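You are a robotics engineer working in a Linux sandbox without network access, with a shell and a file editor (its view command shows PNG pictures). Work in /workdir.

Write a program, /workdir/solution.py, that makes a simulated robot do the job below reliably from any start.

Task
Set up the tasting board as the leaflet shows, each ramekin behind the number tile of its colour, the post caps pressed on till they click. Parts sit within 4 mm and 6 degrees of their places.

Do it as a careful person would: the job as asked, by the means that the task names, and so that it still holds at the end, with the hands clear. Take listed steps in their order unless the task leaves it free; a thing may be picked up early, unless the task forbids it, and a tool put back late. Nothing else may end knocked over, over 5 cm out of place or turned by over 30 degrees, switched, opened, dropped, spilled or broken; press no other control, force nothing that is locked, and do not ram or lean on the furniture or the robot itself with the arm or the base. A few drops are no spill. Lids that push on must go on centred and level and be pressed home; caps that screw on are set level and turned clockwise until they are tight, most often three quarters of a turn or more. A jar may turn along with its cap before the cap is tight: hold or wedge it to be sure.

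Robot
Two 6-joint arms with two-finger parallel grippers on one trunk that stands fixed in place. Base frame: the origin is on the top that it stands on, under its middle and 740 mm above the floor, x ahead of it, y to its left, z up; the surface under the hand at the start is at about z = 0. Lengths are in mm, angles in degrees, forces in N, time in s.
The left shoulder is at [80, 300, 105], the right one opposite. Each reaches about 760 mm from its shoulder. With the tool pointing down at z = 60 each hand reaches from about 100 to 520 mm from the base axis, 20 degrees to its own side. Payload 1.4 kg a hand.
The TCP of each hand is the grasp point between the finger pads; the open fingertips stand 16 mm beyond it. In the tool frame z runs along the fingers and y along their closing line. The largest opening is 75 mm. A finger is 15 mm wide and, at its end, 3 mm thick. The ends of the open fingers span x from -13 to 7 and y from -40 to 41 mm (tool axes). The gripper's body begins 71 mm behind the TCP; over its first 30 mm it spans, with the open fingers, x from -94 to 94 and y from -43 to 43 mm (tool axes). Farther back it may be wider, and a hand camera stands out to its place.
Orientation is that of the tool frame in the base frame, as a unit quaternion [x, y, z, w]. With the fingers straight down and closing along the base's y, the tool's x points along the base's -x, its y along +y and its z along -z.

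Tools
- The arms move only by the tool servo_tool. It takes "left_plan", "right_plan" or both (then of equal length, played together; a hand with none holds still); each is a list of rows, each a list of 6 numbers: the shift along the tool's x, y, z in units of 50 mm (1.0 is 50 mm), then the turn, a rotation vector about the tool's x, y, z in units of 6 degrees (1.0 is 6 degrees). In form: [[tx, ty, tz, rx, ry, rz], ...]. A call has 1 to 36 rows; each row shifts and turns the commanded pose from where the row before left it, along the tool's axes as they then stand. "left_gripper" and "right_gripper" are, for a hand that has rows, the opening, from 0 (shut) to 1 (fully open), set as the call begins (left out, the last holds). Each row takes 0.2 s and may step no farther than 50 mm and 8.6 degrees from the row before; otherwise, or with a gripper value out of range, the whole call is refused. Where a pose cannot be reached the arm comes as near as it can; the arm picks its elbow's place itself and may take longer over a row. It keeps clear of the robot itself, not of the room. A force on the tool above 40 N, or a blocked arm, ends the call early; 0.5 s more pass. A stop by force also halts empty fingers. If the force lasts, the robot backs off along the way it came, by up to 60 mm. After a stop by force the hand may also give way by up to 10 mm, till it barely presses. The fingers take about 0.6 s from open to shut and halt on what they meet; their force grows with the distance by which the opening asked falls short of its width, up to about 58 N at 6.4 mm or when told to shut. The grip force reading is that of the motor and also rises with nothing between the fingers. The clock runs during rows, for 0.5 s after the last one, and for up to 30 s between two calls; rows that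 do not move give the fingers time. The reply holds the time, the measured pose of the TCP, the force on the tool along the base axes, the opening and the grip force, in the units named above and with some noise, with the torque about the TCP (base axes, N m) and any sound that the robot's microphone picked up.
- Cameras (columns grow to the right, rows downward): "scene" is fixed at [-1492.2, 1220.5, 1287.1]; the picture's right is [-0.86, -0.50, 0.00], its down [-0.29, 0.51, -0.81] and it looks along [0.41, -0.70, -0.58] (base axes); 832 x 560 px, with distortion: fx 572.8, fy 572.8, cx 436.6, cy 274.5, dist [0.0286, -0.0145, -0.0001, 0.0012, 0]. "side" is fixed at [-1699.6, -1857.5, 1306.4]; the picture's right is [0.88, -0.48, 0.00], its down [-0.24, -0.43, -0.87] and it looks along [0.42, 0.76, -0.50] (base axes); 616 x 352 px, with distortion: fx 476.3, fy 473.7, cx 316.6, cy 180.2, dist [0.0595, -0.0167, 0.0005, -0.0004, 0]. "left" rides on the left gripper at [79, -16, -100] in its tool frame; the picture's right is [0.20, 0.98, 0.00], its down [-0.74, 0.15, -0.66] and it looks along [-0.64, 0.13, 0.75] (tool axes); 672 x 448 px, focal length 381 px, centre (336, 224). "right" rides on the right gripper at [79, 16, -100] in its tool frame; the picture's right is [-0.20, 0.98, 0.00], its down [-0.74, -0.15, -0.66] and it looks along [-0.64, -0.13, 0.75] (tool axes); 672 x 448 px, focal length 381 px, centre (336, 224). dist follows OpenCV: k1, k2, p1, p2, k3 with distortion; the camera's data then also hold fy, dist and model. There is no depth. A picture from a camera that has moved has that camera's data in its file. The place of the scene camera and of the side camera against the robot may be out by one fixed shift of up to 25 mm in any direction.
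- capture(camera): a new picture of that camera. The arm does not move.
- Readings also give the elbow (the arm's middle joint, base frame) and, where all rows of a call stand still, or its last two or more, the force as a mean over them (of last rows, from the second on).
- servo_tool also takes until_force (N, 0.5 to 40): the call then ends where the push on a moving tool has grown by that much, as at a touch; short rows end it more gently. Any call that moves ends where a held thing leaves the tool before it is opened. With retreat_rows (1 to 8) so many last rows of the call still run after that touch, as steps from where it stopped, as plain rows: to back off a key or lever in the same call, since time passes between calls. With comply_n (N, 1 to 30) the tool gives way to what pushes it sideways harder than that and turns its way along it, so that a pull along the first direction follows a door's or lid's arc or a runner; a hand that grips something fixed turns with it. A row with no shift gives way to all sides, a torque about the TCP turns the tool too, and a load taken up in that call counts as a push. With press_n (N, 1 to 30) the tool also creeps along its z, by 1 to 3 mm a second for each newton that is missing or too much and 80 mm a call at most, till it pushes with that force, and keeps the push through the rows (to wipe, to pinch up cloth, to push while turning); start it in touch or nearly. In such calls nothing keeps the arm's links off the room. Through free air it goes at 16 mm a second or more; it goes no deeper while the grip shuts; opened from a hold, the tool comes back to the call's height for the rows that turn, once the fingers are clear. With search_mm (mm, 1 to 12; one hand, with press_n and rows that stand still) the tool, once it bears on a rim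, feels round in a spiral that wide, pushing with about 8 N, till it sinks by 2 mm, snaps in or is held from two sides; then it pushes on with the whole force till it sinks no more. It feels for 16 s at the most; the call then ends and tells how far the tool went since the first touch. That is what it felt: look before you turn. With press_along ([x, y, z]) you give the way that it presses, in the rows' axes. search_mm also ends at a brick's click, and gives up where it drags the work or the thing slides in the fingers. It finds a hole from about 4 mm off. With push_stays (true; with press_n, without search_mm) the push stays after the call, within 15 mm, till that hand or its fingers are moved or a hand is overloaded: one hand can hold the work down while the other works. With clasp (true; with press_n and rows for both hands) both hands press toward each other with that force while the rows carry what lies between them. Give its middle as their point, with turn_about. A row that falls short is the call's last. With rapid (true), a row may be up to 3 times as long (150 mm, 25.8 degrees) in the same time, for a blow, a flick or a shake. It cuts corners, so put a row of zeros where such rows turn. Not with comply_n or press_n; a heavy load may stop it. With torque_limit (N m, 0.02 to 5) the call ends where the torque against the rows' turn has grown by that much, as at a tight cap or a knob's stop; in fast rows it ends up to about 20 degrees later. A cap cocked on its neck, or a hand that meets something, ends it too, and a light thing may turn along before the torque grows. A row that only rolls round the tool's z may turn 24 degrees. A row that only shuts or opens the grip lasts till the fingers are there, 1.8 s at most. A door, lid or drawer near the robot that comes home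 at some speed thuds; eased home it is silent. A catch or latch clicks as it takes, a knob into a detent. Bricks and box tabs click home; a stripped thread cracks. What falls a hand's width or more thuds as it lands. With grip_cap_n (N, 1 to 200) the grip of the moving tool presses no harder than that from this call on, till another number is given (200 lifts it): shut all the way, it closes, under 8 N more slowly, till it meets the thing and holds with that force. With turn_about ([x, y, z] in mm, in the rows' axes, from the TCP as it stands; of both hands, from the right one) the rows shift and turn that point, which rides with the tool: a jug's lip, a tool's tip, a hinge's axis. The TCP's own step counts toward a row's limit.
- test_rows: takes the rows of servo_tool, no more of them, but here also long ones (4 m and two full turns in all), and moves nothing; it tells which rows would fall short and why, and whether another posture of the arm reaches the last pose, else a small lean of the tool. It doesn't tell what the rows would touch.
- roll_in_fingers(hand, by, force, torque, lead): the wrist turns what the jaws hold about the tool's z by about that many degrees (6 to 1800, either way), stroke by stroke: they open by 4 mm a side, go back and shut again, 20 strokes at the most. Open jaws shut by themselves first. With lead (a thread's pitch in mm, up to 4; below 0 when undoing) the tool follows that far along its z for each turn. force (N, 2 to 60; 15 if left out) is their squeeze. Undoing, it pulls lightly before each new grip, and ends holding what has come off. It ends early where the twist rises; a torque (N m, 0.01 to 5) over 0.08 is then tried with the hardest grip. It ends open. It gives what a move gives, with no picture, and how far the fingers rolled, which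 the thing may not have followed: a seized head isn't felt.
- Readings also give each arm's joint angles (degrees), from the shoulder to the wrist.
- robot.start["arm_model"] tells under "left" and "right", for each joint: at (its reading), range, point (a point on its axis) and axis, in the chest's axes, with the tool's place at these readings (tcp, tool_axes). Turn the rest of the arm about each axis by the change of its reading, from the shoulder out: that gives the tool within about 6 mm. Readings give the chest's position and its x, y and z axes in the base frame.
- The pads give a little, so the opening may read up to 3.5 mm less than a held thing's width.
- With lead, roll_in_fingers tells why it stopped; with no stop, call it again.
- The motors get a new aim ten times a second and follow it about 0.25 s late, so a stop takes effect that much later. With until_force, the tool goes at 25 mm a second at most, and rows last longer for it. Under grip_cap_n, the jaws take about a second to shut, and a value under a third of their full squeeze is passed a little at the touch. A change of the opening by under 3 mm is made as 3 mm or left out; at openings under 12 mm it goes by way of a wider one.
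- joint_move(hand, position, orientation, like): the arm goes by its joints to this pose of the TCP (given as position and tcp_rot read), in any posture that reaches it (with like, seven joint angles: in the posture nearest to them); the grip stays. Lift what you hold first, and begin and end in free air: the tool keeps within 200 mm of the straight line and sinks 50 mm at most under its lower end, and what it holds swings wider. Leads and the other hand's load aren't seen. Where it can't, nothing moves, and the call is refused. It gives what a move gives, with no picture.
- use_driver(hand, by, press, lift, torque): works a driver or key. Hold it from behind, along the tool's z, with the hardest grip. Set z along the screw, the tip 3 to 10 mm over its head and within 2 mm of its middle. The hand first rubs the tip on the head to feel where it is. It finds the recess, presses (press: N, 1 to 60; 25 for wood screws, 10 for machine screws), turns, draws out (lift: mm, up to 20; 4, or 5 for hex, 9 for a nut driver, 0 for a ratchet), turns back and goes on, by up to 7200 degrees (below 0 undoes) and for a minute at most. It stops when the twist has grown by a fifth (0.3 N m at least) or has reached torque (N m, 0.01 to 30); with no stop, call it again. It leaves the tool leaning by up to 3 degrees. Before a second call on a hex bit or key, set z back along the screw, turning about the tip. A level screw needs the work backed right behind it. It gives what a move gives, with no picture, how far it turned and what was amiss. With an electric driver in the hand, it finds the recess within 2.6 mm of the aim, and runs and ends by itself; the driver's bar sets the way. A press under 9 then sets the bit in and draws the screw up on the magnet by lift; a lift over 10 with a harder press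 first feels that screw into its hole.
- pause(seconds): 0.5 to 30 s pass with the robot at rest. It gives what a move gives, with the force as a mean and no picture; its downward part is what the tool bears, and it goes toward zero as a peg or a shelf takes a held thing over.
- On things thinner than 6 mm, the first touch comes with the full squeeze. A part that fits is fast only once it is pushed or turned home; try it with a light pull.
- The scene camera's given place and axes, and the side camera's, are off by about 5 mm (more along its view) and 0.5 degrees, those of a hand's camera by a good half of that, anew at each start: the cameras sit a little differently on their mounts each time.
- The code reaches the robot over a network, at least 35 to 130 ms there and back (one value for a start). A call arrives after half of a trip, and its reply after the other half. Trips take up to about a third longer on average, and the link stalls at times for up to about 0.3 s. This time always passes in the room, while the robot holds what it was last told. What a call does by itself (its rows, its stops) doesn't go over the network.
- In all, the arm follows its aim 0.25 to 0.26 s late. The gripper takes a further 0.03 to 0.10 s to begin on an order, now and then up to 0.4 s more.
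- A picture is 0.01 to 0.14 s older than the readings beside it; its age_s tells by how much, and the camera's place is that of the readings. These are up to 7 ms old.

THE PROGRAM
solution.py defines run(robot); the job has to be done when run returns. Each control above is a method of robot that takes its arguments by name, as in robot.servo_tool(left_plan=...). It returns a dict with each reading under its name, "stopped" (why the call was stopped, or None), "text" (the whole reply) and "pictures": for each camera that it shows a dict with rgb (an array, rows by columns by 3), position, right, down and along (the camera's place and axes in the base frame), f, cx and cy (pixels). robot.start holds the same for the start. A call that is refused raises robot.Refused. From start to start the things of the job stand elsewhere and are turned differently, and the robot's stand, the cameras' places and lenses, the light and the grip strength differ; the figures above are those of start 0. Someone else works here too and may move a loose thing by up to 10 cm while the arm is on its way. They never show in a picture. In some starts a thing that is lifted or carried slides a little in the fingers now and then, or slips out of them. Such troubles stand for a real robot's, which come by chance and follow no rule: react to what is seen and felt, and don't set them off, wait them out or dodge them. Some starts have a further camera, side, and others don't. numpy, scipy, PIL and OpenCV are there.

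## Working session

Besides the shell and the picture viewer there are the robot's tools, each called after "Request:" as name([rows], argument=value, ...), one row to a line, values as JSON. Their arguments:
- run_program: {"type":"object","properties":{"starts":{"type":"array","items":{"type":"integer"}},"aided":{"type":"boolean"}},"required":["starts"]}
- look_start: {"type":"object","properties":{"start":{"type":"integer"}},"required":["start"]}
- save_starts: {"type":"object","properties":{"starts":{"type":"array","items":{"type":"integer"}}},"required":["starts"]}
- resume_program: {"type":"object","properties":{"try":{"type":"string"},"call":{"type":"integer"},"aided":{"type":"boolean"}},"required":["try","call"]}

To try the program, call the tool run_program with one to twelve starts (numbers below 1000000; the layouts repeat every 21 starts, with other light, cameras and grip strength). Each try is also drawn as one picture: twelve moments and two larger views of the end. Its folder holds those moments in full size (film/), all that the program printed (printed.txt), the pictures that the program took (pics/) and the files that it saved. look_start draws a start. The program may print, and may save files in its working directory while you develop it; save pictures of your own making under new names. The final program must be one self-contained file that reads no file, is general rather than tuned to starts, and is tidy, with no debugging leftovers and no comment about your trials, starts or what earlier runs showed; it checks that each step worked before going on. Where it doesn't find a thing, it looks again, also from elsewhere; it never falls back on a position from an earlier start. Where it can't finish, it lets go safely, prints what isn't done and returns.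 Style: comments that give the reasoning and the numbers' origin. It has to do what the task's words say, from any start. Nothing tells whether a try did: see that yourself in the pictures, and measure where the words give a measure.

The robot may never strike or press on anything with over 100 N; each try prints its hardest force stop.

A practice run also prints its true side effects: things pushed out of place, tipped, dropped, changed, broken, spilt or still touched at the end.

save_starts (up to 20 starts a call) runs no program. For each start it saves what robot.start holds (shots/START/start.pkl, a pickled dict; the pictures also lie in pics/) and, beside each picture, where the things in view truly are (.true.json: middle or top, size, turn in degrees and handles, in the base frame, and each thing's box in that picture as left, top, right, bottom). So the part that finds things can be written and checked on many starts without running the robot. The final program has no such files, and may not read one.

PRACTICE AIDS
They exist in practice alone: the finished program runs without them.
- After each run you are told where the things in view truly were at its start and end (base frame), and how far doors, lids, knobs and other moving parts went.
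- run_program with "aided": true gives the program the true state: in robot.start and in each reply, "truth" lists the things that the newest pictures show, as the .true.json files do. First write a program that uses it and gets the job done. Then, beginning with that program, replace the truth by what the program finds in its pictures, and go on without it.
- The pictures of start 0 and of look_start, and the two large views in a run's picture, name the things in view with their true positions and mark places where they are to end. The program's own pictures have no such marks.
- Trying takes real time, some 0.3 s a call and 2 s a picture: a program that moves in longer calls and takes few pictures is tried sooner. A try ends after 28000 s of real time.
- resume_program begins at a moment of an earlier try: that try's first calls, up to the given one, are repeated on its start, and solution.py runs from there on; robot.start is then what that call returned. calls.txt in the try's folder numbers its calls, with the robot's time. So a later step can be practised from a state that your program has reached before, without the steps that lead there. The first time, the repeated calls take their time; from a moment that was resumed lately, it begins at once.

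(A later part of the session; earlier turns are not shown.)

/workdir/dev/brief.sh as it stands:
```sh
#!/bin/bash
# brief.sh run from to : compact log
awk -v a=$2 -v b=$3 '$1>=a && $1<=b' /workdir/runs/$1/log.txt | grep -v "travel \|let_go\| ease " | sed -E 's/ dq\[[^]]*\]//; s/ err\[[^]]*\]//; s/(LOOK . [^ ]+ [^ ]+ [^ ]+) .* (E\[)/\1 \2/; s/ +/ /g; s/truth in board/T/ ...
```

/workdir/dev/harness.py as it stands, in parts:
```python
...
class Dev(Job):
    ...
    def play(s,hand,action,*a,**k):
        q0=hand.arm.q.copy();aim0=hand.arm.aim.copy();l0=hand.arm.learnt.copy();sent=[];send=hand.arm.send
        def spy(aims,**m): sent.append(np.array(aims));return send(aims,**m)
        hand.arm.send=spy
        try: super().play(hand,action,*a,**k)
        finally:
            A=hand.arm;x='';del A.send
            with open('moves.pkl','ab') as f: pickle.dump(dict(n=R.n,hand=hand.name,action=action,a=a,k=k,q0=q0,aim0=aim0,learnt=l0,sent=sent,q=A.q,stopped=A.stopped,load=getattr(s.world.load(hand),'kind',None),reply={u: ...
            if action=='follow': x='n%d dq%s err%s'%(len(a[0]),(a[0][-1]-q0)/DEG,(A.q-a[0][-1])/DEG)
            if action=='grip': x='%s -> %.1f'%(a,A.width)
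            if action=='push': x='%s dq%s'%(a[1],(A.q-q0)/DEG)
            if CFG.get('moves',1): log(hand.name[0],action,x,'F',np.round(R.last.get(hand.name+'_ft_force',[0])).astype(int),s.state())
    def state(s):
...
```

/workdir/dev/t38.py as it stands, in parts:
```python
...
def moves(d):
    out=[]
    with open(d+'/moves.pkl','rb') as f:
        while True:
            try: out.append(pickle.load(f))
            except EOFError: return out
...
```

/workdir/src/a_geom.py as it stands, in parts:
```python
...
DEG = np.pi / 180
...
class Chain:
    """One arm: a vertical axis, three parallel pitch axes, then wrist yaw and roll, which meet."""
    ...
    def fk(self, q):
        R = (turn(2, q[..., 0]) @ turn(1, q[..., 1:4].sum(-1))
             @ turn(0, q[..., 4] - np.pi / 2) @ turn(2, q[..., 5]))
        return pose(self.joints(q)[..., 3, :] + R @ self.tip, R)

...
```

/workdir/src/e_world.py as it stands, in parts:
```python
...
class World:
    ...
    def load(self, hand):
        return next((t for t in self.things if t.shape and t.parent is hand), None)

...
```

```bash
cd /workdir && awk '$1>=64 && $1<=80' runs/029_start72/log.txt | grep -v truth | cut -c1-230; python3 - <<'E'
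import pickle,numpy as np
np.set_printoptions(precision=1,suppress=True,linewidth=200)
import sys;sys.path[:0]=['/workdir/dev','/workdir/src']
f=open('/workdir/runs/029_start72/moves.pkl','rb')
while 1:
    m=pickle.load(f)
    if m['n']>80: break
    if m['n']>=64: print(m['n'],m['hand'],np.degrees(m['q']),'aim',np.degrees(m['sent'][-1][-1]) if m['sent'] else None,m['reply'][m['hand']+'_joint angles'],m['reply'][m['hand']+'_position'])
E
sed -n 236,261p src/c_shapes.py
```

```text
 64     l follow n3 dq[-14.51 -33.97  52.76 -50.46  -2.66  10.51] err[-0.24  0.28  0.27  0.81 -0.2  -0.18] F [ 2  0 -1] E[-0.35 5.07 14.43 | 1.34 -0.15 -0.00]
 65   LOOK l board:177/194(s15) ramekin0:39/68 E[-0.05 6.97 14.02 | 0.61 -0.29 0.00] sig[0.76 0.2  0.2 ]
 66   l follow n1 dq[ 0.    0.    0.   -2.5  -0.36 -0.52] err[ 0.13 -0.02  0.01  0.41 -0.07 -0.08] F [ 1 -1 -2] E[0.31 -1.15 19.74 | -1.51 0.07 -0.00]
 67   LOOK l board:179/186 ramekin0:31/67! E[0.16 -1.08 19.53 | -1.54 0.04 -0.00] sig[1.01 0.28 0.56]
 68   l follow n1 dq[ -3.66   2.78  27.33 -56.34  -6.35   3.99] err[ 0.16 -2.39 -1.01 -5.91  0.44 -1.11] F [-5  4 11] E[-4.71 -20.75 61.97 | -10.15 2.62 -0.00]
 69   l follow n4 dq[-0.09  2.38  1.26  6.   -0.24  1.15] err[ 0.   -2.3  -1.25 -6.02  0.16 -1.06] F [-5  4 13] E[-4.98 -20.65 61.47 | -10.08 2.52 0.00]
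 70   l follow n4 dq[ 0.02  2.3   1.26  6.02 -0.11  1.07] err[-0.04 -2.32 -1.39 -5.61  0.09 -1.08] F [-5  3 13] E[-5.10 -21.00 61.58 | -10.02 2.52 0.00]
 71   l follow n4 dq[ 0.03  2.32  1.39  5.62 -0.1   1.08] err[-0.02 -2.33 -1.94 -4.33  0.05 -1.05] F [-5  3 13] E[-4.98 -21.77 59.92 | -9.31 2.38 0.00]
 72   l follow n4 dq[-0.02  2.34  1.93  4.34 -0.15  1.02] err[ 0.01 -2.31 -2.35 -3.44  0.11 -1.02] F [-4  3 16] E[-5.01 -22.43 58.81 | -8.81 2.31 0.00]
 73   l follow n4 dq[-0.05  2.32  2.34  3.44 -0.18  1.  ] err[-0.22 -2.33 -2.64 -2.74 -0.32 -0.69] F [-5  3 14] E[-5.04 -22.61 57.97 | -8.42 1.87 0.00]
 74   l follow n4 dq[0.29 2.34 2.62 2.77 0.09 0.61] err[-0.11 -2.29 -2.64 -2.76  0.11 -0.6 ] F [-7  4 18] E[-5.10 -22.76 57.78 | -8.38 1.88 0.00]
 75   l follow n4 dq[0.19 2.28 2.66 2.75 0.06 0.66] err[-0.07 -2.3  -2.68 -2.64  0.02 -0.7 ] F [-6  3 16] E[-5.04 -22.73 57.56 | -8.31 1.92 -0.00]
 76   l follow n4 dq[ 0.08  2.29  2.68  2.64 -0.    0.7 ] err[-0.08 -2.19 -2.73 -2.64  0.02 -0.67] F [-8  5 19] E[-5.06 -22.91 57.20 | -8.25 1.88 -0.00]
 76   peck left ramekin0 at[-114.   -6.   16.] 8
 77     TEXT stopped in row 22 (left hand): the force on the tool passed its limit at 42 N (the readings are from after the stop); the commanded pose is now the measured one ['stopped in row 22 (left hand): the force on the tool p
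 77     l follow n1 dq[0.   8.65 0.   0.   0.   0.  ] err[ 0.03 -6.47 -1.51 -2.01  0.2  -0.44] F [-3  2  7] E[-7.37 -32.41 60.72 | -9.38 2.52 0.00]
 77     TROUBLE the left arm stopped: stopped in row 22 (left hand): the force on the tool passed its limit at 42 N (the readings are from after the stop); the commanded pose is now the measured one
 77 MISHAP the left arm stopped: stopped in row 22 (left hand): the force on the tool passed its limit at 42 N (the readings are from after the stop); the commanded pose is now the measured one
 78 l grip (0, 60) -> 52.7 F [-4  2  7] 
 78 unload left ramekin0
 79   l follow n1 dq[ 0.01 -0.91 -0.29  1.38  0.01  0.  ] err[ 0.05 -0.34 -0.19  5.24  0.06  0.01] F [ 1  0 -5] 
 80   l ease  F [ 1 -1 13] 
64 left [-22.1  -4.4 135.4   2.4  87.3  -4.3] aim [-21.9  -4.6 135.1   1.5  87.5  -4.1] [22.1, -4.4, 0.0, 135.4, 2.4, 92.7, 4.3] [403.3, 165.2, 55.7]
66 left [-22.   -4.4 135.4   0.3  86.9  -4.9] aim [-22.   -4.7 135.   -0.3  87.   -4.8] [22.0, -4.4, 0.0, 135.4, 0.3, 93.1, 4.9] [410.4, 164.1, 61.2]
68 left [-25.5  -4.  161.7 -62.   81.   -2. ] aim [-25.6  -1.6 162.7 -56.1  80.6  -0.9] [25.5, -4.0, 0.0, 161.7, -62.0, 99.0, 2.0] [416.2, 157.2, 96.8]
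69 left [-25.6  -3.9 161.7 -62.   80.9  -1.9] aim [-25.6  -0.9 163.5 -55.4  80.7  -0.5] [25.6, -3.9, 0.0, 161.7, -62.0, 99.1, 1.9] [416.0, 157.0, 96.3]
70 left [-25.6  -3.9 161.6 -61.6  80.9  -1.9] aim [-25.6  -0.5 163.9 -55.3  80.7  -0.3] [25.6, -3.9, 0.0, 161.6, -61.6, 99.1, 1.9] [416.1, 156.8, 95.7]
71 left [-25.6  -3.9 161.  -60.3  80.8  -1.9] aim [-25.6  -0.3 164.2 -55.1  80.7  -0.1] [25.6, -3.9, 0.0, 161.0, -60.3, 99.2, 1.9] [417.1, 156.8, 94.2]
72 left [-25.6  -3.9 160.6 -59.4  80.8  -1.9] aim [-25.6  -0.2 164.3 -54.9  80.6  -0. ] [25.6, -3.9, 0.0, 160.6, -59.4, 99.2, 1.9] [417.9, 156.3, 93.2]
73 left [-25.9  -3.9 160.3 -58.7  80.3  -1.6] aim [-25.6  -0.2 164.4 -54.8  80.5   0.1] [25.9, -3.9, 0.0, 160.3, -58.7, 99.7, 1.6] [418.2, 156.1, 92.5]
74 left [-25.7  -3.9 160.3 -58.7  80.5  -1.6] aim [-25.6  -0.2 164.5 -54.6  80.3   0. ] [25.7, -3.9, 0.0, 160.3, -58.7, 99.5, 1.6] [418.7, 156.5, 92.2]
75 left [-25.6  -3.9 160.3 -58.6  80.6  -1.6] aim [-25.5  -0.1 164.5 -54.5  80.4   0.1] [25.6, -3.9, 0.0, 160.3, -58.6, 99.4, 1.6] [418.9, 157.0, 92.1]
76 left [-25.6  -3.8 160.2 -58.6  80.6  -1.6] aim [-25.5  -0.1 164.5 -54.5  80.5   0.1] [25.6, -3.8, 0.0, 160.2, -58.6, 99.4, 1.6] [419.0, 157.0, 91.7]
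77 left [-25.5  -1.6 158.7 -60.6  80.8  -2. ] aim [-25.5   7.9 164.6 -54.5  80.4   0.1] [25.5, -1.6, 0.0, 158.7, -60.6, 99.2, 2.0] [427.2, 152.1, 95.8]
78 left [-25.6  -1.6 158.7 -60.7  80.8  -2. ] aim [-25.5  -1.6 158.7 -60.6  80.8  -2. ] [25.6, -1.6, 0.0, 158.7, -60.7, 99.2, 2.0] [427.2, 152.0, 96.3]
79 left [-25.5  -2.9 158.2 -54.1  80.8  -2. ] aim [-25.5  -4.8 157.  -53.6  80.8  -2. ] [25.5, -2.9, 0.0, 158.2, -54.1, 99.2, 2.0] [421.5, 155.0, 81.2]
80 left [-25.6  -2.8 158.7 -54.6  80.8  -1.9] aim [-25.5  -2.6 160.5 -52.4  80.7  -1. ] [25.6, -2.8, 0.0, 158.7, -54.6, 99.2, 1.9] [419.8, 155.4, 79.4]
    "leaflet": Shape([Piece(apply(SHEET, box(420, (0, 297), (-0.6, 0)).corners))],
                     [[edge] for edge in rim(oblong(171, 66.5), (101, 45.5, 0), 0, SHEET)]),
}
# Where the parts sit in their stands.
SEATS = {"post": [flat(x, 0, 6) for x in (-36, 36)],
         "spoon": [flat(x, 0, 5, np.pi / 2) for x in (-90, -30, 30, 90)],
         "tile": [flat(x, 0, 5) for x in (-108, -36, 36, 108)]}
STEM = Shape([lathe([(4, 0), (4, 42)])])  # as much of a spoon as looks the same however it is spun or leans


def finger(side):
    """One finger in the tool frame with its pad at y = 0: a thin tip and a wedge behind it."""
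    tip, knee, root = ([(x, side * y, z) for x in (5.8, 0.92 * z - 20.2) for y in (0.47 - 0.048 * z, outer)]
                       for z, outer in ((15.6, 2.8), (-11.3, 7.55), (-52, 24.7)))
    return Shape([Piece(tip + knee), Piece(knee + root)])


FINGERS = {side: finger(side) for side in (-1, 1)}
SLIDES = {side: Shape([box((-76, 6), (3 * side, 25 * side), (-62, -52)),
                       box((-80, 6), (-35 * side, 25 * side), (-72, -62))], step=12) for side in (-1, 1)}
PALM = Shape([box((-94, 7), 90, (-80, -70)), box((-94, 24), 90, (-101, -80)), box((-76, -12), 64, (-195, -101)),
              box((-12, 80), 40, (-132, -110))], step=14)  # the last piece stands for the camera's stalk
CAMERA = Shape([box(28, 28, (-26, 3))], step=10)  # in the camera's own frame
LINKS = [Shape([box(x, 80, (-40, z))], step=30) for x, z in ((80, 300), ((-85, 40), 285), ((-82, 40), 112))]
TRUNK = Shape([lathe([(55, 0), (55, 45)]), lathe([(22, 45), (22, 700)])])
FOOT = Shape([box(104, 104, (0, 25)), lathe([(48, 25), (48, 130)])])
```

```bash
cd /workdir && sed -n 95,186p src/a_geom.py; grep -n "class Hand" -A62 src/e_world.py
```

```text
    def __init__(self, start, hand):
        model = start["arm_model"][hand]
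        chest = np.array(start["chest position"])
        self.mirrored = model["axis"][0][2] < 0
        at, point = self.angles(model["at"]), np.array(model["point"])[self.USED] + chest
        self.limits = np.radians(model["range"])[self.USED].clip(-120 * DEG, None)
        self.base = point[0] * [1, 1, 0]
        point = (point - self.base) @ turn(2, at[0])
        self.shoulder = point[1] * [1, 0, 1]
        upper, fore = point[2] - point[1], point[3] - point[2]
        link = turn(1, at[1:4].sum())[:, 2]
        self.lengths = np.array([np.linalg.norm(upper), np.linalg.norm(fore), (point[4] - point[3]) @ link])
        self.bend = np.arctan2(fore[0], fore[2]) - at[1] - at[2]
        self.limits[2, 0] = 12 * DEG - self.bend  # short of a straight elbow, which could flip
        self.tip = np.zeros(3)
        wrist = self.fk(at)
        self.tip = apply(inv(wrist), np.array(model["tcp"]) + chest)

    def angles(self, readings):
        """Joint readings in radians. One arm counts swing, wrist yaw and roll the other way round."""
        q = np.radians(readings)[self.USED]
        return q * [-1, 1, 1, 1, -1, -1] + [0, 0, 0, 0, np.pi, 0] if self.mirrored else q

    def fit(self, T, readings):
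        """The joint angles that agree best with the tool's pose as read, which scatters by 0.12 mm
        and 0.05 degrees, and with the joints' readings, which are rounded to 0.1 degrees."""
        q = self.angles(readings)
        noise = np.repeat([0.12, 0.05 * DEG], 3)
        A = adjoint(inv(T)) @ self.screws(q) / noise[:, None]
        return q + np.linalg.solve(A.T @ A + np.eye(6) / (0.04 * DEG) ** 2, A.T @ (offset(self.fk(q), T) / noise))

    def joints(self, q):
        """Shoulder, elbow, wrist pitch axis and wrist centre."""
        angle = np.cumsum(q[..., 1:4], -1) + [0, self.bend, 0]
        links = np.stack([np.sin(angle), 0 * angle, np.cos(angle)], -1) * self.lengths[:, None]
        links = np.concatenate([0 * links[..., :1, :], links], -2)
        return self.base + (self.shoulder + np.cumsum(links, -2)) @ turn(2, -q[..., 0])

    def links(self, q):
        """The frames of upper arm, forearm and wrist link, each with z along the link."""
        angle = np.cumsum(q[..., 1:4], -1) + [0, self.bend, 0]
        return np.moveaxis(pose(self.joints(q)[..., :3, :], turn(2, q[..., :1]) @ turn(1, angle)), -3, 0)

    def fk(self, q):
        R = (turn(2, q[..., 0]) @ turn(1, q[..., 1:4].sum(-1))
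             @ turn(0, q[..., 4] - np.pi / 2) @ turn(2, q[..., 5]))
        return pose(self.joints(q)[..., 3, :] + R @ self.tip, R)

    def ik(self, T):
        """Joint angles with the elbow up; NaN beyond the arm's length."""
        R = T[..., :3, :3]
        w = T[..., :3, 3] - R @ self.tip - self.base
        swing = np.arctan2(w[..., 1], w[..., 0])
        M = turn(2, -swing) @ R
        pitch = np.arctan2(M[..., 0, 2], M[..., 2, 2]) % (2 * np.pi)
        a, b, c = self.lengths
        r = np.hypot(w[..., 0], w[..., 1]) - c * np.sin(pitch) - self.shoulder[0]
        z = w[..., 2] - c * np.cos(pitch) - self.shoulder[2]
        cos = (r * r + z * z - a * a - b * b) / (2 * a * b)
        elbow = np.arccos(np.where(np.abs(cos) < 1, cos, np.nan))
        lean = np.arctan2(r, z) - np.arctan2(b * np.sin(elbow), a + b * np.cos(elbow))
        return np.stack([swing, lean, elbow - self.bend, pitch - lean - elbow + self.bend,
                         np.pi / 2 - np.arcsin(np.clip(M[..., 1, 2], -1, 1)),
                         np.arctan2(M[..., 1, 0], M[..., 1, 1])], -1)

    def screws(self, q):
        """The motion about the base's origin that one radian of each joint gives (6 x 6)."""
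        swing = turn(2, q[0])
        link = swing @ turn(1, q[1:4].sum())
        axes = np.array([[0, 0, 1], swing[:, 1], swing[:, 1], swing[:, 1], link[:, 0],
                         link @ turn(0, q[4] - np.pi / 2)[:, 2]])
        points = np.vstack([self.base, self.joints(q)[[0, 1, 2, 3, 3]]])
        return np.vstack([np.cross(points, axes).T, axes.T])

    def jacobian(self, q, point):
        """How a point that rides with the hand moves with each joint (3 x 6)."""
        S = self.screws(q)
        return S[:3] + np.cross(S[3:].T, point).T

    def room(self, q):
        """Degrees left to the nearest joint limit; negative where the pose is out of reach."""
        gap = np.minimum(q - self.limits[:, 0], self.limits[:, 1] - q).min(-1) / DEG
        return np.nan_to_num(gap, nan=-90)

    def weight(self, q):
        """Rough gravity torque on each joint in N m, from point masses of 1.3 to 0.4 kg."""
        j = self.joints(q)
        centres = [(j[0] + j[1]) / 2, (j[1] + j[2]) / 2, (j[2] + j[3]) / 2, j[3],
                   apply(self.fk(q), [-44, 0, -100])]
        return -sum(self.jacobian(q, c)[2] * (np.arange(6) <= i + 1) * kg * 9.81e-3
                    for i, (c, kg) in enumerate(zip(centres, (1.3, 1.0, 0.45, 0.4, 0.7))))
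36:class Hand:
37-    """The true pose of a tool: its joint readings plus errors that the filter learns. Each joint
38-    has an offset, a sag per N m of load, some backlash, and a remainder that changes as it moves;
39-    and the arm's foot, its parent, may sit a little shifted and tilted."""
40-
41-    kind = "hand"
42-    SIGMAS = np.array([[0.6, 1.2, 1.5, 3.0, 1.6, 2.2], [0.08] * 6, [0.1] * 6, [0.08] * 6]) * DEG
43-
44-    def __init__(self, world, arm):
45-        self.world, self.arm, self.name, self.chain = world, arm, arm.hand, arm.chain
46-        self.q, self.play, self.width = arm.q.copy(), np.zeros(6), arm.width
47-        self.now = self.factors(self.q)
48-        self.slots = world.grow(np.diag(self.SIGMAS.ravel() ** 2))
49-        world.errors[self.slots[12:18]] = -0.1 * DEG  # a link lags behind its motor
50-        foot = adjoint(pose(self.chain.base))
51-        self.parent = world.add(Thing("foot", np.eye(4)), foot @ doubt(12, 0.9, 0.1, 7) @ foot.T)
52-
53-    def factors(self, q):
54-        load = self.chain.weight(q) - [0, 5, 5, 0, 0, 0]  # the usual load is part of the offset
55-        return np.array([np.ones(6), load, self.play, np.ones(6)])
56-
57-    def error(self, factors):
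58-        return (self.world.errors[self.slots].reshape(4, 6) * factors).sum(0)
59-
60-    def true(self):
61-        return self.q + self.error(self.now)
62-
63-    def readings(self, path):
64-        """What the joints will read as they truly go through path."""
65-        out, at, play = [], self.true(), self.play
66-        for q in path:
67-            factors = self.factors(q - self.error(self.now))
68-            play = factors[2] = np.where(np.abs(q - at) > 0.02 * DEG, np.sign(q - at), play)
69-            out.append(np.where(np.abs(q - at) > 1e-6, q - self.error(factors), out[-1] if out else self.q))
70-            at = q
71-        return out
72-
73-    def room(self, q):
74-        return self.chain.room(q - self.error(self.now))
75-
76-    def fk(self, q):
77-        return self.parent.T @ self.chain.fk(q)
78-
79-    def ik(self, T):
80-        return self.chain.ik(inv(self.parent.T) @ T)
81-
82-
83-class Eye:
84-    """A camera where it was for one picture: its hand as it then stood, and its mount."""
85-
86-    kind = "eye"
87-    T = property(lambda self: self.camera.T)
88-
89-    def __init__(self, hand, remainder):
90-        self.camera, self.slots, self.parent = hand.camera, hand.camera.slots, copy(hand)
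91-        self.parent.slots = np.append(hand.slots[:18], remainder)
92-
93-
94-class World:
95-    """One Kalman filter over both arms' errors, both cameras' mounts and the poses of all things."""
96-
97-    def __init__(self, arms, start):
98-        self.P, self.errors, self.things, self.hands = np.zeros((0, 0)), np.zeros(0), [], {}
```

```bash
cd /workdir && sed -n 200,417p src/g_scout.py; grep -n "def choose" -A28 src/e_world.py; awk '$1>=442 && $1<=445' runs/029_start71/log.txt | grep follow | cut -c1-200
```

```text
        spread = doubt(4, 0.05, 2 * (not round_), 0.1) if len(rests) == 1 else doubt(3, 5, 5)
        found, sought = world.choose(thing, places, spread, views) if places else (0, 0)
        thing.shape, guess = own, thing.T
        thing.lost = found < max(25, sure * sought)
        if thing.lost:
            world.restore(before)
        else:
            world.turf.append(apply(thing.T, own.corners))
        return guess, found / max(sought, 25)

    def find(self, thing, views, region, yaws, rests=(np.eye(4),), looks=8):
        """Locates a thing, and looks from elsewhere for as long as it isn't sure of it."""
        grid = np.stack(np.meshgrid(*[np.arange(a, b, 25) for a, b in region.T], [8, 28]), -1).reshape(-1, 3)
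        grid = grid[Solids(self.world.placed([thing])).gap(grid).min(0) > 0]
        views, thing.lost = list(views), True
        for attempt in range(looks + 1):
            sure = self.SURE.get(thing.kind, 0.68) - 0.014 * attempt  # the more is seen, the likelier the best fit is it
            guess, share = self.locate(thing, views[-4 * (len(rests) > 1):], region, yaws, rests, sure) if views else (None, 0)
            if not thing.lost:
                return views
            points = grid[self.unseen(grid, views)]
            if share > 0.5 and (attempt % 2 == 0 or not len(points)):
                points = apply(guess, thing.shape.skin[1][:, :3]) + [0, 0, 2]
            elif not len(points):
                points = np.vstack([grid, [*region.mean(0), 55]])
            about = self.world.rng.choice(points) if views else points.mean(0)
            if attempt < looks:
                self.show(points, points[np.linalg.norm(points - about, axis=1) < 130].mean(0), views)
        raise Trouble(f"the {thing.kind} can't be found")

    def fresh(self, camera, target, views):
        """How new the camera's direction onto the target is, from 0 to 1."""
        ways = [unit(self.world.where(view.eye)[:3, 3] - target) for view in views]
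        return min([1] + [np.linalg.norm(unit(camera[:3, 3] - target) - way) for way in ways])

    def show(self, points, target, views):
        """Adds a view of the target that shows many of the points from near by."""
        def worth(camera, visible):
            nearness = 1 / np.linalg.norm(points - camera[:3, 3], axis=1).clip(250, None) ** 2
            return min(0.4, 0.05 + self.fresh(camera, target, views)) * (visible(points) @ nearness)

        # What hasn't been found yet may stand anywhere, so the hand stays above the tallest thing.
        if self.peer(target, worth, 200, 400, self.idle(), 160) is not None:
            views.append(self.views[-1])

    def inspect(self, thing, looks=2, enough=0.6):
        """Looks at a thing from near by, and from other sides till that share of its outline has
        been seen. Returns the largest share and the views."""
        world, best, views = self.world, 0, []
        points = apply(world.where(thing), thing.shape.surface)
        points = points[world.rng.permutation(len(points))[:40]]
        middle = points.mean(0)

        def worth(camera, visible):
            return self.fresh(camera, middle, views) * visible(points).mean() / max(200, np.linalg.norm(camera[:3, 3] - middle))

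        for _ in range(looks):
            matches = self.peer(middle, worth, 150, 330, self.idle()) if best < enough else None
            if matches is not None:
                views.append(self.views[-1])
                best = max([best] + [m.found / max(m.sought, 20) for t, m in matches.items() if t is thing])
        return best, views

    def gauge(self, spoon):
        """Measures how a spoon is turned about its stem. That shows to a degree from above or from
        half the side, and hardly at all from the front. A surprise calls for a second look."""
        world, views = self.world, []

        def worth(camera, visible):
            ray = apply(inv(bowl), camera[:3, 3])
            side, top, front = np.abs(unit(ray))
            clear = visible(apply(bowl, 1.2 * OVAL[::4])).mean() ** 3 * self.fresh(camera, bowl[:3, 3], views)
            return clear * (side * min(1, 3 * front) + 0.5 * top ** 2) / max(190, np.linalg.norm(ray))

        for _ in range(3):
            before, bowl = spoon.T, world.where(spoon) @ BOWL
            world.loosen(spoon, doubt(0, 0.3, 4))
            if self.peer(bowl[:3, 3], worth, 140, 330, self.idle()) is not None:
                views.append(self.views[-1])
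                spins = [spoon.T @ flat(0, 0, 0, a * DEG) for a in range(0, 360, 20)]
                found, sought = world.choose(spoon, spins, carried(doubt(0.3, 0.7, 7, 0.3), pose(R=before[:3, :3].T)), views)
                if found > max(20, 0.6 * sought) and abs(offset(before, spoon.T)[5]) < 10 * DEG:
                    break
        spoon.gauged = True

    def survey(self):
        """Looks the table over from high up and finds all the things of the job."""
        world, views = self.world, []
        for hand in self.hands:
            world.see_fingers(world.register(View(self.robot.start["pictures"][hand.name], hand.name)))
        for hand in self.hands:  # straight up above all that is on the table; that high, the tool has to tip
            T = world.where(hand)
            out = turn(2, np.arctan2(*(T[:3, 3] - hand.chain.base)[1::-1]))
            self.slide(hand, pose([*T[:2, 3], 165], out @ turn(1, -8 * DEG) @ out.T @ T[:3, :3]))
            self.move(hand, [hand.ik(pose(hand.chain.base + [240, 0, 195], pointing(0, 15 * DEG)))])
            self.play(hand, "grip", 3)
        for hand in self.hands:
            side = np.sign(hand.chain.base[1])
            for x, y, z, yaw, pitch in SURVEY:
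                self.move(hand, [hand.chain.ik(pose([x, side * y, z], pointing(side * yaw * DEG, pitch * DEG))) + hand.error(hand.now)])
                views.append(self.snap(hand))
            world.see_fingers(views[-3])
        self.views = views[:]
        self.take_stock(views)

    def take_stock(self, views):
        world = self.world
        # The board ties the two arms together. Until it has, each arm's views are searched apart.
        facing = np.radians([-135, -45])  # its slots are towards the robot
        self.board = world.add(Thing("board", np.eye(4)), doubt(25, 0.05, 4, 0.1))
        self.board.lost = True
        places = [T for name in HANDS for T in world.sweep(self.board.shape, [v for v in views if v.hand == name],
                                                           (200, -300), (650, 300), facing, count=2)]
        found, sought = world.choose(self.board, places, doubt(25, 0.05, 4, 0.1), views)
        self.board.lost = False
        if found < 0.55 * sought:
            views = self.find(self.board, [], self.REGION, facing)
        world.turf.append(apply(self.board.T, self.board.shape.corners))
        world.confirm(self.board, views, len(views))
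        behind = apply(self.board.T, [0, 100, 0])[:2] + [[-60, -110], [60, 110]]
        leaflet = world.add(Thing("leaflet", self.board.T @ pose([0, 72, 0])), doubt(10, 0.05, 3, 0.1))
        views = self.find(leaflet, views, behind, heading(self.board.T) + np.radians([-15, 15]))
        for kind in ("rail", "tile stand", "post stand", "spoon stand") + ("ramekin",) * 4 + ("cap",) * 2:
            thing = world.add(Thing(kind, np.eye(4)), doubt(4, 0.05, 2, 0.1))
            for seat in SEATS.get(kind.removesuffix(" stand"), []) * kind.endswith(" stand"):
                world.add(Thing(kind.split()[0], seat, thing), doubt(0.4, 3 if kind == "spoon stand" else 0.7, 1.5, 0.2))
            views = self.find(thing, views, self.REGION, [-np.pi, 0])
        for spoon in world.all("spoon"):
            world.choose(spoon, [spoon.T @ flat(0, 0, 0, a * DEG) for a in range(0, 360, 45)], doubt(0.4, 3, 15, 0.2), views)
        for kind in ("ramekin", "tile"):
            self.tell_colours(world.all(kind), views)
        self.white = np.median(np.vstack([self.tints(t, views, TOPS["ramekin"]) for t in world.all("ramekin")]), 0)

    def pixels(self, thing, views, points):
        """The logarithms of red, green and blue wherever the views show those points of a thing."""
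        world, pixels = self.world, np.zeros((0, 3))
        for view in views:
            back = inv(world.where(view.eye))
            T = back @ world.where(thing)
            X = apply(T, points[~thing.shape.solid.hide(inv(T)[:3, 3], points, -0.5)])
            X = X[view.inside(view.project(X)) & (X[:, 2] > 30)]
            others = Solids([(owner, shape, back @ U) for owner, shape, U in world.placed([thing])] + view.hands)
            u, v = view.project(X[~others.hide(np.zeros(3), X, 2)]).round().astype(int).T
            pixels = np.vstack([pixels, np.log(view.rgb[v, u] + 8.0)])
        return pixels

    def tints(self, thing, views, points=None):
        """How much greener and bluer than red (log ratios) those points are, by default its sides."""
        if points is None:
            points = thing.shape.pieces[-1].skin(3)
            points = points[(points[:, 2] > 12) & (points[:, 2] < 30)]
        pixels = self.pixels(thing, views, points)
        return pixels[:, 1:] - pixels[:, :1]

    def topness(self, part, views, points):
        """How much those points of a part look like its top, from about -1 to 1. On a tile, the digit
        makes them differ from each other. In a ramekin they are far paler than its glaze."""
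        pixels = self.pixels(part, views, points)
        if len(pixels) < 8:
            return None
        if part.kind == "tile":
            return 5 * pixels.std(0).max()
        glaze = GLAZES[part.colour]
        return 1 - 3 * np.median((self.tints(part, views, points) - self.white) @ glaze) / (glaze @ glaze)

    def tell_ends(self, part):
        """A fallen tile or ramekin has much the same outline either way up, so its colours have to
        tell. They must be seen squarely, as the glaze mirrors the table at a slant."""
        world, tile, views = self.world, part.kind == "tile", []
        flip = pose([0, 0, 2 * part.shape.centre[2]], turn(1, np.pi))
        T, ends = world.where(part), [TOPS[part.kind], apply(flip, TOPS[part.kind])]
        middle = apply(T, part.shape.centre)

        def square(camera):
            return abs(unit(camera[:3, 3] - middle) @ T[:3, 2 - tile])

        def worth(camera, visible):
            shown = [visible(apply(T, end)).mean() for end in ends]
            clear = (min(shown) if tile else max(shown)) * self.fresh(camera, middle, views)
            return clear * min(0.8, square(camera)) ** 2 / max(200, np.linalg.norm(camera[:3, 3] - middle))

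        for enough in (0.5, 0.35, 0):
            if self.peer(middle, worth, 140, 330, self.idle()) is not None:
                views.append(self.views[-1])
            top, foot = (self.topness(part, [v for v in views if square(world.where(v.eye)) > enough], end) for end in ends)
            lead = 0 if tile and None in (top, foot) else (top or 0) - (foot or 0)
            if abs(lead) > enough:
                break
        if lead < 0:
            part.seat = None
            world.attach(part, None)
            world.choose(part, [part.T @ flip], doubt(1, 2, 2), views)

    def tell_colours(self, things, views):
        """Gives each of four things the column of its colour. Taking off the mean of the four
        takes off the camera's colour cast."""
        for thing in things:
            if len(self.tints(thing, views)) < 30:
                views = views + self.inspect(thing)[1]
        tints = np.array([np.median(self.tints(thing, views), 0) for thing in things])
        unlike = (((tints - tints.mean(0))[:, None] - (TINTS - TINTS.mean(0))) ** 2).sum(2)
        for k, column in zip(*linear_sum_assignment(unlike)):
            things[k].colour = int(column)


# How far a part may have wobbled in its seat on the board since it was last seen.
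PLAY = {"ramekin": doubt(0.3, 0.1, 0, 0.05), "post": doubt(0.1, 0.5, 0.5, 0.05), "rail": doubt(0.7, 0.05, 0.2, 0.05),
        "cap": doubt(0.7, 0.3, 0, 0.05), "spoon": doubt(0.2, 0.7, 1, 0.05), "tile": doubt(0.2, 1, 0.3, 0.05)}
# The left tool's place, bearing and pitch for a first look at the table; the right one mirrors them.
SURVEY = ((300, 200, 200, -35, 22), (300, 120, 190, -5, 15), (230, 130, 170, -75, 5),
          (205, 260, 170, -15, 10), (250, 380, 180, 30, 12), (290, 310, 200, 0, 22))
# Points on a ramekin's opening, and on the upper half of the digit that a tile has on both faces.
TOPS = {"ramekin": np.vstack([ring(r, 16) for r in (9, 17)]) + [0, 0, 34.2],
        "tile": np.array([[x, y, z] for x in range(-4, 5, 2) for y in (-2.8, 2.8) for z in range(25, 32, 2)])}
# The leaflet has red with tile 1 on the left, then yellow with 2, green with 3 and blue with 4.
TINTS = np.array([[-1.1, -1.2], [-0.3, -1.3], [0.2, -0.3], [0.1, 0.6]])
# The same colours against white where they are seen squarely.
GLAZES = np.array([[-1.4, -1.5], [-0.2, -1.5], [0.6, 0.05], [0.3, 0.9]])
318:    def choose(self, thing, places, spread, views):
319-        """Tries the thing at each of the places, give or take spread (in level axes), and leaves it
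320-        at the one that the views bear out best. Returns the marks found and sought there."""
321-        before, results = self.save(), []
322-        for T in places:
323-            self.restore(before)
324-            thing.T = T
325-            self.reset(thing, carried(spread, pose(R=T[:3, :3])))
326-            found, sought = self.confirm(thing, views)
327-            results.append((found - 0.42 * sought, found, sought, self.save()))
328-        best = max(results, key=lambda result: result[0])
329-        self.restore(best[3])
330-        return best[1:3]
442   l follow n2 dq[-0.69  2.61  3.57 -6.8   0.09 -0.12] err[ 0.4  -0.87 -0.68  2.8  -0.01  0.09] F [-1  1  6] 
444   l follow n1 dq[-0.6   1.46  1.4  -4.06  0.06 -0.07] err[ 0.41 -1.33 -1.34  3.88 -0.15  0.01] F [-2  5 14] 
445   l follow n1 dq[-0.4   1.33  1.35 -3.87  0.15 -0.01] err[ 0.02  0.4   0.02 -0.07 -0.33  0.09] F [0 0 3] 
```

```bash
cd /workdir && cat > dev/t81.py <<'E'
import pickle,glob,sys
sys.path[:0]=['/workdir/dev','/workdir/src']
from b_arm import *
np.set_printoptions(precision=1,suppress=True,linewidth=200)
rows=[]
for d in sorted(glob.glob('/workdir/runs/02[3-9]*/moves.pkl')):
    st=pickle.load(open(d.replace('moves','rec'),'rb'))[2]
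    ch={h:Chain(st,h) for h in('left','right')}
    f=open(d,'rb')
    while 1:
        try: m=pickle.load(f)
        except Exception: break
        if m['action']!='follow' or m['k'].get('free',True)==False or m['stopped']: continue
        goal=m['a'][0][-1];c=ch[m['hand']]
        e=(c.fk(m['q'])-c.fk(goal))[:3,3]
        rows.append((np.linalg.norm(e),d.split('/')[3],m['n'],e,(m['q']-goal)/DEG,np.array(m['reply'][m['hand']+'_ft_force']),np.abs(goal-m['q0']).max()/DEG,m['load']))
E=np.array([r[0] for r in rows]);F=np.array([np.linalg.norm(r[5]) for r in rows])
print(len(E),np.percentile(E,[50,90,99,99.9]),np.percentile(F,[50,90,99,99.9]))
for r in sorted(rows,key=lambda r:-r[0])[:40]: print('%.1f'%r[0],*r[1:6],'%.0f'%r[6],r[7])
print()
for r in sorted(rows,key=lambda r:-np.linalg.norm(r[5]))[:22]: print('%.1f'%r[0],*r[1:6],'%.0f'%r[6],r[7])
E
OMP_NUM_THREADS=1 python3 dev/t81.py
```

```text
16275 [ 1.7  4.7  9.8 28.7] [ 2.2  5.6 10.2 15.1]
116.6 023_start41 456 [73.7 20.7 87.9] [-3.  -6.4 -2.4 -9.  10.3 -3.1] [  2.5 -12.1  10. ] 56 cap
64.4 023_start38 399 [ 45.6 -12.7  43.6] [-1.2 -0.9 -2.5 -7.7  4.7 -2.6] [ 3.3 -1.8  4.1] 59 cap
49.1 029_start72 69 [14.9 -8.5 46. ] [ 0.  -2.3 -1.3 -6.   0.2 -1.1] [-4.9  3.6 12.6] 6 ramekin
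48.5 029_start72 70 [15.  -8.6 45.4] [-0.  -2.3 -1.4 -5.6  0.1 -1.1] [-4.8  3.1 13.2] 6 ramekin
47.6 029_start72 71 [16.  -8.8 43.9] [-0.  -2.3 -1.9 -4.3  0.  -1. ] [-4.8  3.4 13. ] 6 ramekin
47.3 029_start72 68 [13.7 -7.7 44.7] [ 0.2 -2.4 -1.  -5.9  0.4 -1.1] [-5.1  4.4 11.1] 56 ramekin
47.0 029_start72 72 [16.8 -9.2 43. ] [ 0.  -2.3 -2.3 -3.4  0.1 -1. ] [-4.5  3.4 16.1] 4 ramekin
46.5 029_start72 73 [17.1 -9.4 42.2] [-0.2 -2.3 -2.6 -2.7 -0.3 -0.7] [-5.1  3.2 14.2] 3 ramekin
46.4 029_start72 74 [17.1 -9.9 42. ] [-0.1 -2.3 -2.6 -2.8  0.1 -0.6] [-6.7  3.5 18.3] 3 ramekin
46.2 029_start72 75 [17.3 -9.4 41.9] [-0.1 -2.3 -2.7 -2.6  0.  -0.7] [-6.3  3.2 16. ] 3 ramekin
46.0 029_start72 76 [17.4 -9.5 41.5] [-0.1 -2.2 -2.7 -2.6  0.  -0.7] [-7.6  4.8 18.8] 3 ramekin
45.3 023_start41 757 [17.5 21.1 36. ] [-2.1 -1.6 -5.2  3.6 -8.6 -4.5] [-2.6 -0.6 18.4] 80 cap
40.2 029_start65 94 [-4.4  2.6 39.9] [ 0.9 -4.  -0.8  2.5  1.5 -0.2] [-17.1  -5.9  10.3] 5 None
39.4 029_start65 95 [-4.4  2.5 39.1] [ 0.8 -3.6 -1.6  3.3  1.4 -0.2] [-15.   -4.   15.1] 4 None
39.2 029_start65 96 [-4.1  2.4 38.9] [ 0.7 -3.5 -1.7  3.4  1.1 -0.2] [-17.   -3.8  17.3] 4 None
35.7 029_start65 92 [-3.   4.5 35.3] [ 0.7 -3.7 -0.1  0.9  0.7 -0. ] [-7.8 -2.   9. ] 6 None
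29.2 023_start41 468 [-13.3   0.6 -26. ] [ 1.2  3.  -0.6  1.6 -0.5  0.4] [2.2 8.3 0.4] 14 None
27.6 026_start46 737 [ -2.2 -26.1   8.9] [-1.3 -0.5  0.3 -2.9  4.3 -2.3] [-1.  -2.9  0.7] 35 spoon
26.7 029_start65 100 [  2.5  -4.2 -26.3] [-0.6  2.5  0.7 -1.  -0.5 -0.4] [-0.1  0.6 -1.5] 25 None
26.2 023_start41 466 [-22.4  -8.5 -10.8] [ 0.6 -0.4  1.2  2.5 -4.5  0.6] [-2.5 -8.7 -0.6] 5 None
26.0 023_start31 813 [-3.5 -9.4 24. ] [-0.3 -3.4  1.3 -0.3  0.1 -0. ] [0.3 2.3 3.8] 1 spoon
23.9 029_start68 528 [ 5.3  9.2 21.4] [-0.1 -1.  -0.9 -1.7 -0.   0.1] [-1.1 -1.4  2.6] 1 None
21.0 029_start65 317 [ 2.4  1.  20.9] [ 0.2 -2.2 -1.8  2.7 -0.3 -0.3] [-1.3  0.  13.7] 3 None
20.9 023_start31 619 [ -9.8  -6.  -17.5] [ 0.8  0.2  2.5 -0.4  0.4  0.5] [-1.6 -4.1 -3.6] 67 None
20.5 023_start31 869 [-0.3  3.4 20.2] [ 0.2 -0.3 -3.2  1.9 -0.   0.4] [-0.2  1.1  1.8] 8 None
20.3 029_start65 318 [ 2.2  1.2 20.1] [ 0.2 -2.5 -1.2  2.  -0.3 -0.3] [-3.6  2.5 15.5] 3 None
19.8 029_start65 319 [ 2.   1.  19.7] [ 0.2 -2.8 -0.6  1.4 -0.3 -0.3] [-4.2  3.5 17.7] 2 None
19.7 023_start34 418 [  2.9  -3.5 -19.1] [-0.4  1.8  1.2 -1.1 -0.   0.1] [-0.4  0.9 -0.4] 4 None
19.3 029_start65 99 [  5.7  -1.3 -18.4] [-0.6  1.7  1.1 -2.6 -0.6  0.3] [0.9 2.  4.2] 3 None
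19.0 029_start68 526 [ 5.6  7.  16.8] [-0.2 -0.8 -0.5 -1.7 -0.1  0.1] [-2.7 -3.6  0.5] 5 None
18.3 026_start46 739 [ -3.3 -16.5   7.1] [-0.4 -0.1 -0.9 -0.3  4.3 -0.6] [-1.  -2.3 -0.4] 4 spoon
17.0 029_start72 100 [ -8.3   1.3 -14.8] [ 0.   1.1  1.7 -0.1 -0.3  0.2] [-1.6 -0.3 -3.8] 61 None
16.9 023_start33 184 [ -0.8  -6.2 -15.7] [-0.3  3.2 -1.8  0.5 -0.2 -1.6] [ 1.  -1.5  1. ] 44 None
16.7 029_start65 315 [ 1.7  0.1 16.6] [ 0.1 -1.5 -1.7  2.4 -0.2 -0.3] [ 0.4 -0.6 10. ] 3 None
15.9 023_start41 633 [ 8.1 -8.2 11. ] [-0.2 -0.6 -1.2 -1.   0.7 -0. ] [-2.1  1.3  3. ] 73 None
15.6 023_start31 186 [-10.    9.   -7.9] [-0.  -0.   0.1  3.7  0.4  0.1] [0.6 0.6 0.7] 1 ramekin
15.6 023_start21 667 [-4.7 -1.8 14.7] [ 0.3 -1.9  0.6 -0.3  0.3  0.5] [3.3 4.9 3.9] 3 spoon
15.5 023_start38 466 [  0.7   0.7 -15.5] [-0.1  2.3 -0.3  0.5 -0.6 -0.2] [ 3.1  0.1 -2.9] 113 None
15.4 029_start71 511 [  1.1   0.7 -15.3] [ 0.1  1.8  1.1 -2.1 -0.2  0.4] [ 2.1 -2.  -1.7] 36 rail
15.1 028_start63 170 [ -4.1   7.5 -12.4] [ 0.2  0.5  1.1  0.7 -0.1  0.2] [-3.4  2.  -2.7] 79 ramekin

39.2 029_start65 96 [-4.1  2.4 38.9] [ 0.7 -3.5 -1.7  3.4  1.1 -0.2] [-17.   -3.8  17.3] 4 None
39.4 029_start65 95 [-4.4  2.5 39.1] [ 0.8 -3.6 -1.6  3.3  1.4 -0.2] [-15.   -4.   15.1] 4 None
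46.0 029_start72 76 [17.4 -9.5 41.5] [-0.1 -2.2 -2.7 -2.6  0.  -0.7] [-7.6  4.8 18.8] 3 ramekin
40.2 029_start65 94 [-4.4  2.6 39.9] [ 0.9 -4.  -0.8  2.5  1.5 -0.2] [-17.1  -5.9  10.3] 5 None
10.9 029_start71 507 [-1.4  3.5 10.2] [ 0.1 -1.6 -0.9  2.7 -0.2 -0.1] [-0.9  4.4 20.2] 3 None
46.4 029_start72 74 [17.1 -9.9 42. ] [-0.1 -2.3 -2.6 -2.8  0.1 -0.6] [-6.7  3.5 18.3] 3 ramekin
45.3 023_start41 757 [17.5 21.1 36. ] [-2.1 -1.6 -5.2  3.6 -8.6 -4.5] [-2.6 -0.6 18.4] 80 cap
19.8 029_start65 319 [ 2.   1.  19.7] [ 0.2 -2.8 -0.6  1.4 -0.3 -0.3] [-4.2  3.5 17.7] 2 None
46.2 029_start72 75 [17.3 -9.4 41.9] [-0.1 -2.3 -2.7 -2.6  0.  -0.7] [-6.3  3.2 16. ] 3 ramekin
47.0 029_start72 72 [16.8 -9.2 43. ] [ 0.  -2.3 -2.3 -3.4  0.1 -1. ] [-4.5  3.4 16.1] 4 ramekin
7.7 029_start64 459 [1.9 2.  7.2] [ 0.1 -0.  -1.5  0.6 -0.4  0.2] [-15.6  -1.7  -6.1] 21 None
11.1 029_start71 506 [-1.7  4.1 10.2] [ 0.1 -1.2 -1.3  3.3 -0.2 -0.1] [-0.2  1.9 16.2] 4 None
20.3 029_start65 318 [ 2.2  1.2 20.1] [ 0.2 -2.5 -1.2  2.  -0.3 -0.3] [-3.6  2.5 15.5] 3 None
116.6 023_start41 456 [73.7 20.7 87.9] [-3.  -6.4 -2.4 -9.  10.3 -3.1] [  2.5 -12.1  10. ] 56 cap
10.7 026_start47 235 [-0.2  1.  10.7] [ 0.2 -1.1 -0.9  2.5 -0.2 -0.2] [ 4.1  5.4 14. ] 3 None
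46.5 029_start72 73 [17.1 -9.4 42.2] [-0.2 -2.3 -2.6 -2.7 -0.3 -0.7] [-5.1  3.2 14.2] 3 ramekin
2.4 029_start68 638 [-0.1 -0.1 -2.4] [ 0.   0.7 -1.1  0.8  0.1  0.1] [ 7.3 12.9  3.3] 1 None
3.6 023_start31 141 [2.6 0.5 2.4] [-0.   0.   0.  -0.7 -0.9 -0.1] [-8.2  8.   9.5] 1 ramekin
2.8 023_start31 147 [1.6 1.9 1.2] [ 0.1  0.   0.  -0.2 -0.8 -0.1] [-8.4  5.6 10.8] 1 ramekin
3.9 023_start31 138 [2.9 0.5 2.6] [ 0.   0.  -0.  -0.7 -0.9 -0.1] [-8.9  6.9  9.3] 1 ramekin
12.6 029_start71 444 [-1.9  6.8 10.4] [ 0.4 -1.3 -1.3  3.9 -0.2  0. ] [-2.4  4.6 13.5] 4 None
48.5 029_start72 70 [15.  -8.6 45.4] [-0.  -2.3 -1.4 -5.6  0.1 -1.1] [-4.8  3.1 13.2] 6 ramekin
```

```bash
cd /workdir && bash dev/brief.sh 029_start65 82 101 170; echo; bash dev/brief.sh 026_start47 228 240 170; echo;  bash dev/brief.sh 026_start46 730 742 170
```

```text
 82 LOOK r board:159/159 tile2:74/93 rail:67/76 tileS:47/53 cap:47/47 ramekin1:24/61! ramekin0:20/29 
 82 topness None
 82 topness None
 83 r follow n3 F [3 0 2] 
 84 LOOK r ramekin2:81/109 ramekin1:25/45 
 84 topness None
 84 topness None
 85 r follow n1 F [3 2 0] 
 86 LOOK r board:133/136 ramekin3:61/100 ramekin2:81/100 ramekin0:43/88! ramekin1:19/44! 
 86 topness None
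 86 topness None
 86 TRUE ramekin [-114.79 -4.01 33. ] yaw -52.0 tilt 0 est [-112.99 141.38 34.84] 110.3 axis [0.38 0.34 0.86]
 86 at [588.42 -20.03 34.85] axis [ 0.27 -0.43 0.86]
 86 ==== PLAN ramekin t=180 real=341 wait=245 pics=28
 86 take right ramekin1 grip(w52 p63)
 86 make_room left
 87 l follow n3 F [ 0 -2 -1] 
 88 r follow n3 F [-1 0 0] 
 89 r grip (62.7,) -> 62.7 F [1 1 0] 
 90 LOOK r board:6/20! ramekin1:34/38 
 91 r follow n1 F [0 0 0] 
 92 r follow n4 F [-8 -2 9] 
 93 LOOK r board:13/17 ramekin1:30/36 
 94 r follow n3 F [-17 -6 10] 
 95 r follow n3 F [-15 -4 15] 
 96 r follow n3 F [-17 -4 17] 
 97 r grip (0, 60) -> 0.0 F [-14 -5 15] 
 98 r grip (62.7,) -> 62.2 F [-15 -4 12] 
 99 r follow n2 F [1 2 4] 
 99 TROUBLE the fingers missed the ramekin
 99 MISHAP the fingers missed the ramekin
 99 regain ramekin1
 99 inspect ramekin1 1
100 r follow n3 F [ 0 1 -2] 
101 LOOK r board:28/82! ramekin0:10/58! ramekin1:19/28 
101 inspect -> 0.66
101 seek ramekin1
101 find ramekin1
101 locate ramekin1 0.6
101 locate -> (0.0, array([702.42, -13.8 , 34.59]))

228 l grip (30.6,) -> 31.1 F [1 1 0] 
229 LOOK l cap:68/79 board:67/79 cap:78/78 ramekin0:24/24 
230 l follow n1 F [-1 1 0] 
231 l follow n2 F [5 2 5] 
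232 LOOK l board:73/80 cap:65/79 cap:61/61 
233 l follow n1 F [3 2 8] 
234 l follow n1 F [ 2 3 13] 
235 l follow n1 F [ 4 5 14] 
236 l grip (0, 60) -> 19.3 F [ 0 3 12] 
236 put left cap at[362. 337. 14.]
237 l follow n1 F [ 4 3 -4] E[-86.08 -61.51 -79.00 | 63.89 31.94 -0.00]
239 l follow n5 F [ 0 -1 0] E[-3.76 2.04 -6.19 | 0.31 -0.19 -0.00]
240 LOOK l cap:52/56 E[-3.75 1.94 -5.51 | 5.33 -1.16 0.00] sig[1.39 1.11 0.68]
240 T [-179.28 -247.72 9. ] yaw 201.0 est [-313.81 -62.31 13.04]

730 LOOK l spoon:73/95 spoonS:27/27 spoon:18/23 
731 l follow n1 F [ 3 -5 1] 
732 l follow n1 F [ 1 0 -2] 
733 l follow n1 F [ 0 -2 0] 
734 l grip (0, 20) -> 22.8 F [0 1 0] 
734 put left spoon at[38. 52. 16.]
735 l follow n3 F [-8 12 -6] E[316.00 -76.71 23.57 | -0.54 0.51 -30.69]
737 l follow n3 F [-1 -3 1] E[37.61 5.14 90.72 | 1.83 -5.39 -3.13]
738 LOOK l spoon:22/78! E[37.61 5.14 90.72 | 1.83 -5.39 -3.13] sig[4.15 4.41 1.64]
738 T [ 86.96 56.65 175. ] yaw -9.0 est [ 69.39 55.22 172.05]
739 l follow n2 F [-1 -2 0] E[24.59 -0.40 83.98 | 1.00 -3.79 -3.25]
740 l follow n1 F [-3 -1 -2] E[11.52 -5.62 79.97 | 0.05 -2.47 0.29]
741 l follow n1 F [-4 -2 0] E[9.00 -4.46 80.34 | 0.27 -1.84 0.23]
742 TEXT stopped in row 5 (left hand): the held thing left the tool; the commanded pose is now the measured one ['stopped in row 5 (left hand): the held thing left the to
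742 l follow n1 F [-1 0 0] E[-25.67 2.33 84.36 | 1.76 3.73 3.84]
742 TROUBLE the left arm stopped: stopped in row 5 (left hand): the held thing left the tool; the commanded pose is now the measured one
742 MISHAP the left arm stopped: stopped in row 5 (left hand): the held thing left the tool; the commanded pose is now the measured one
```

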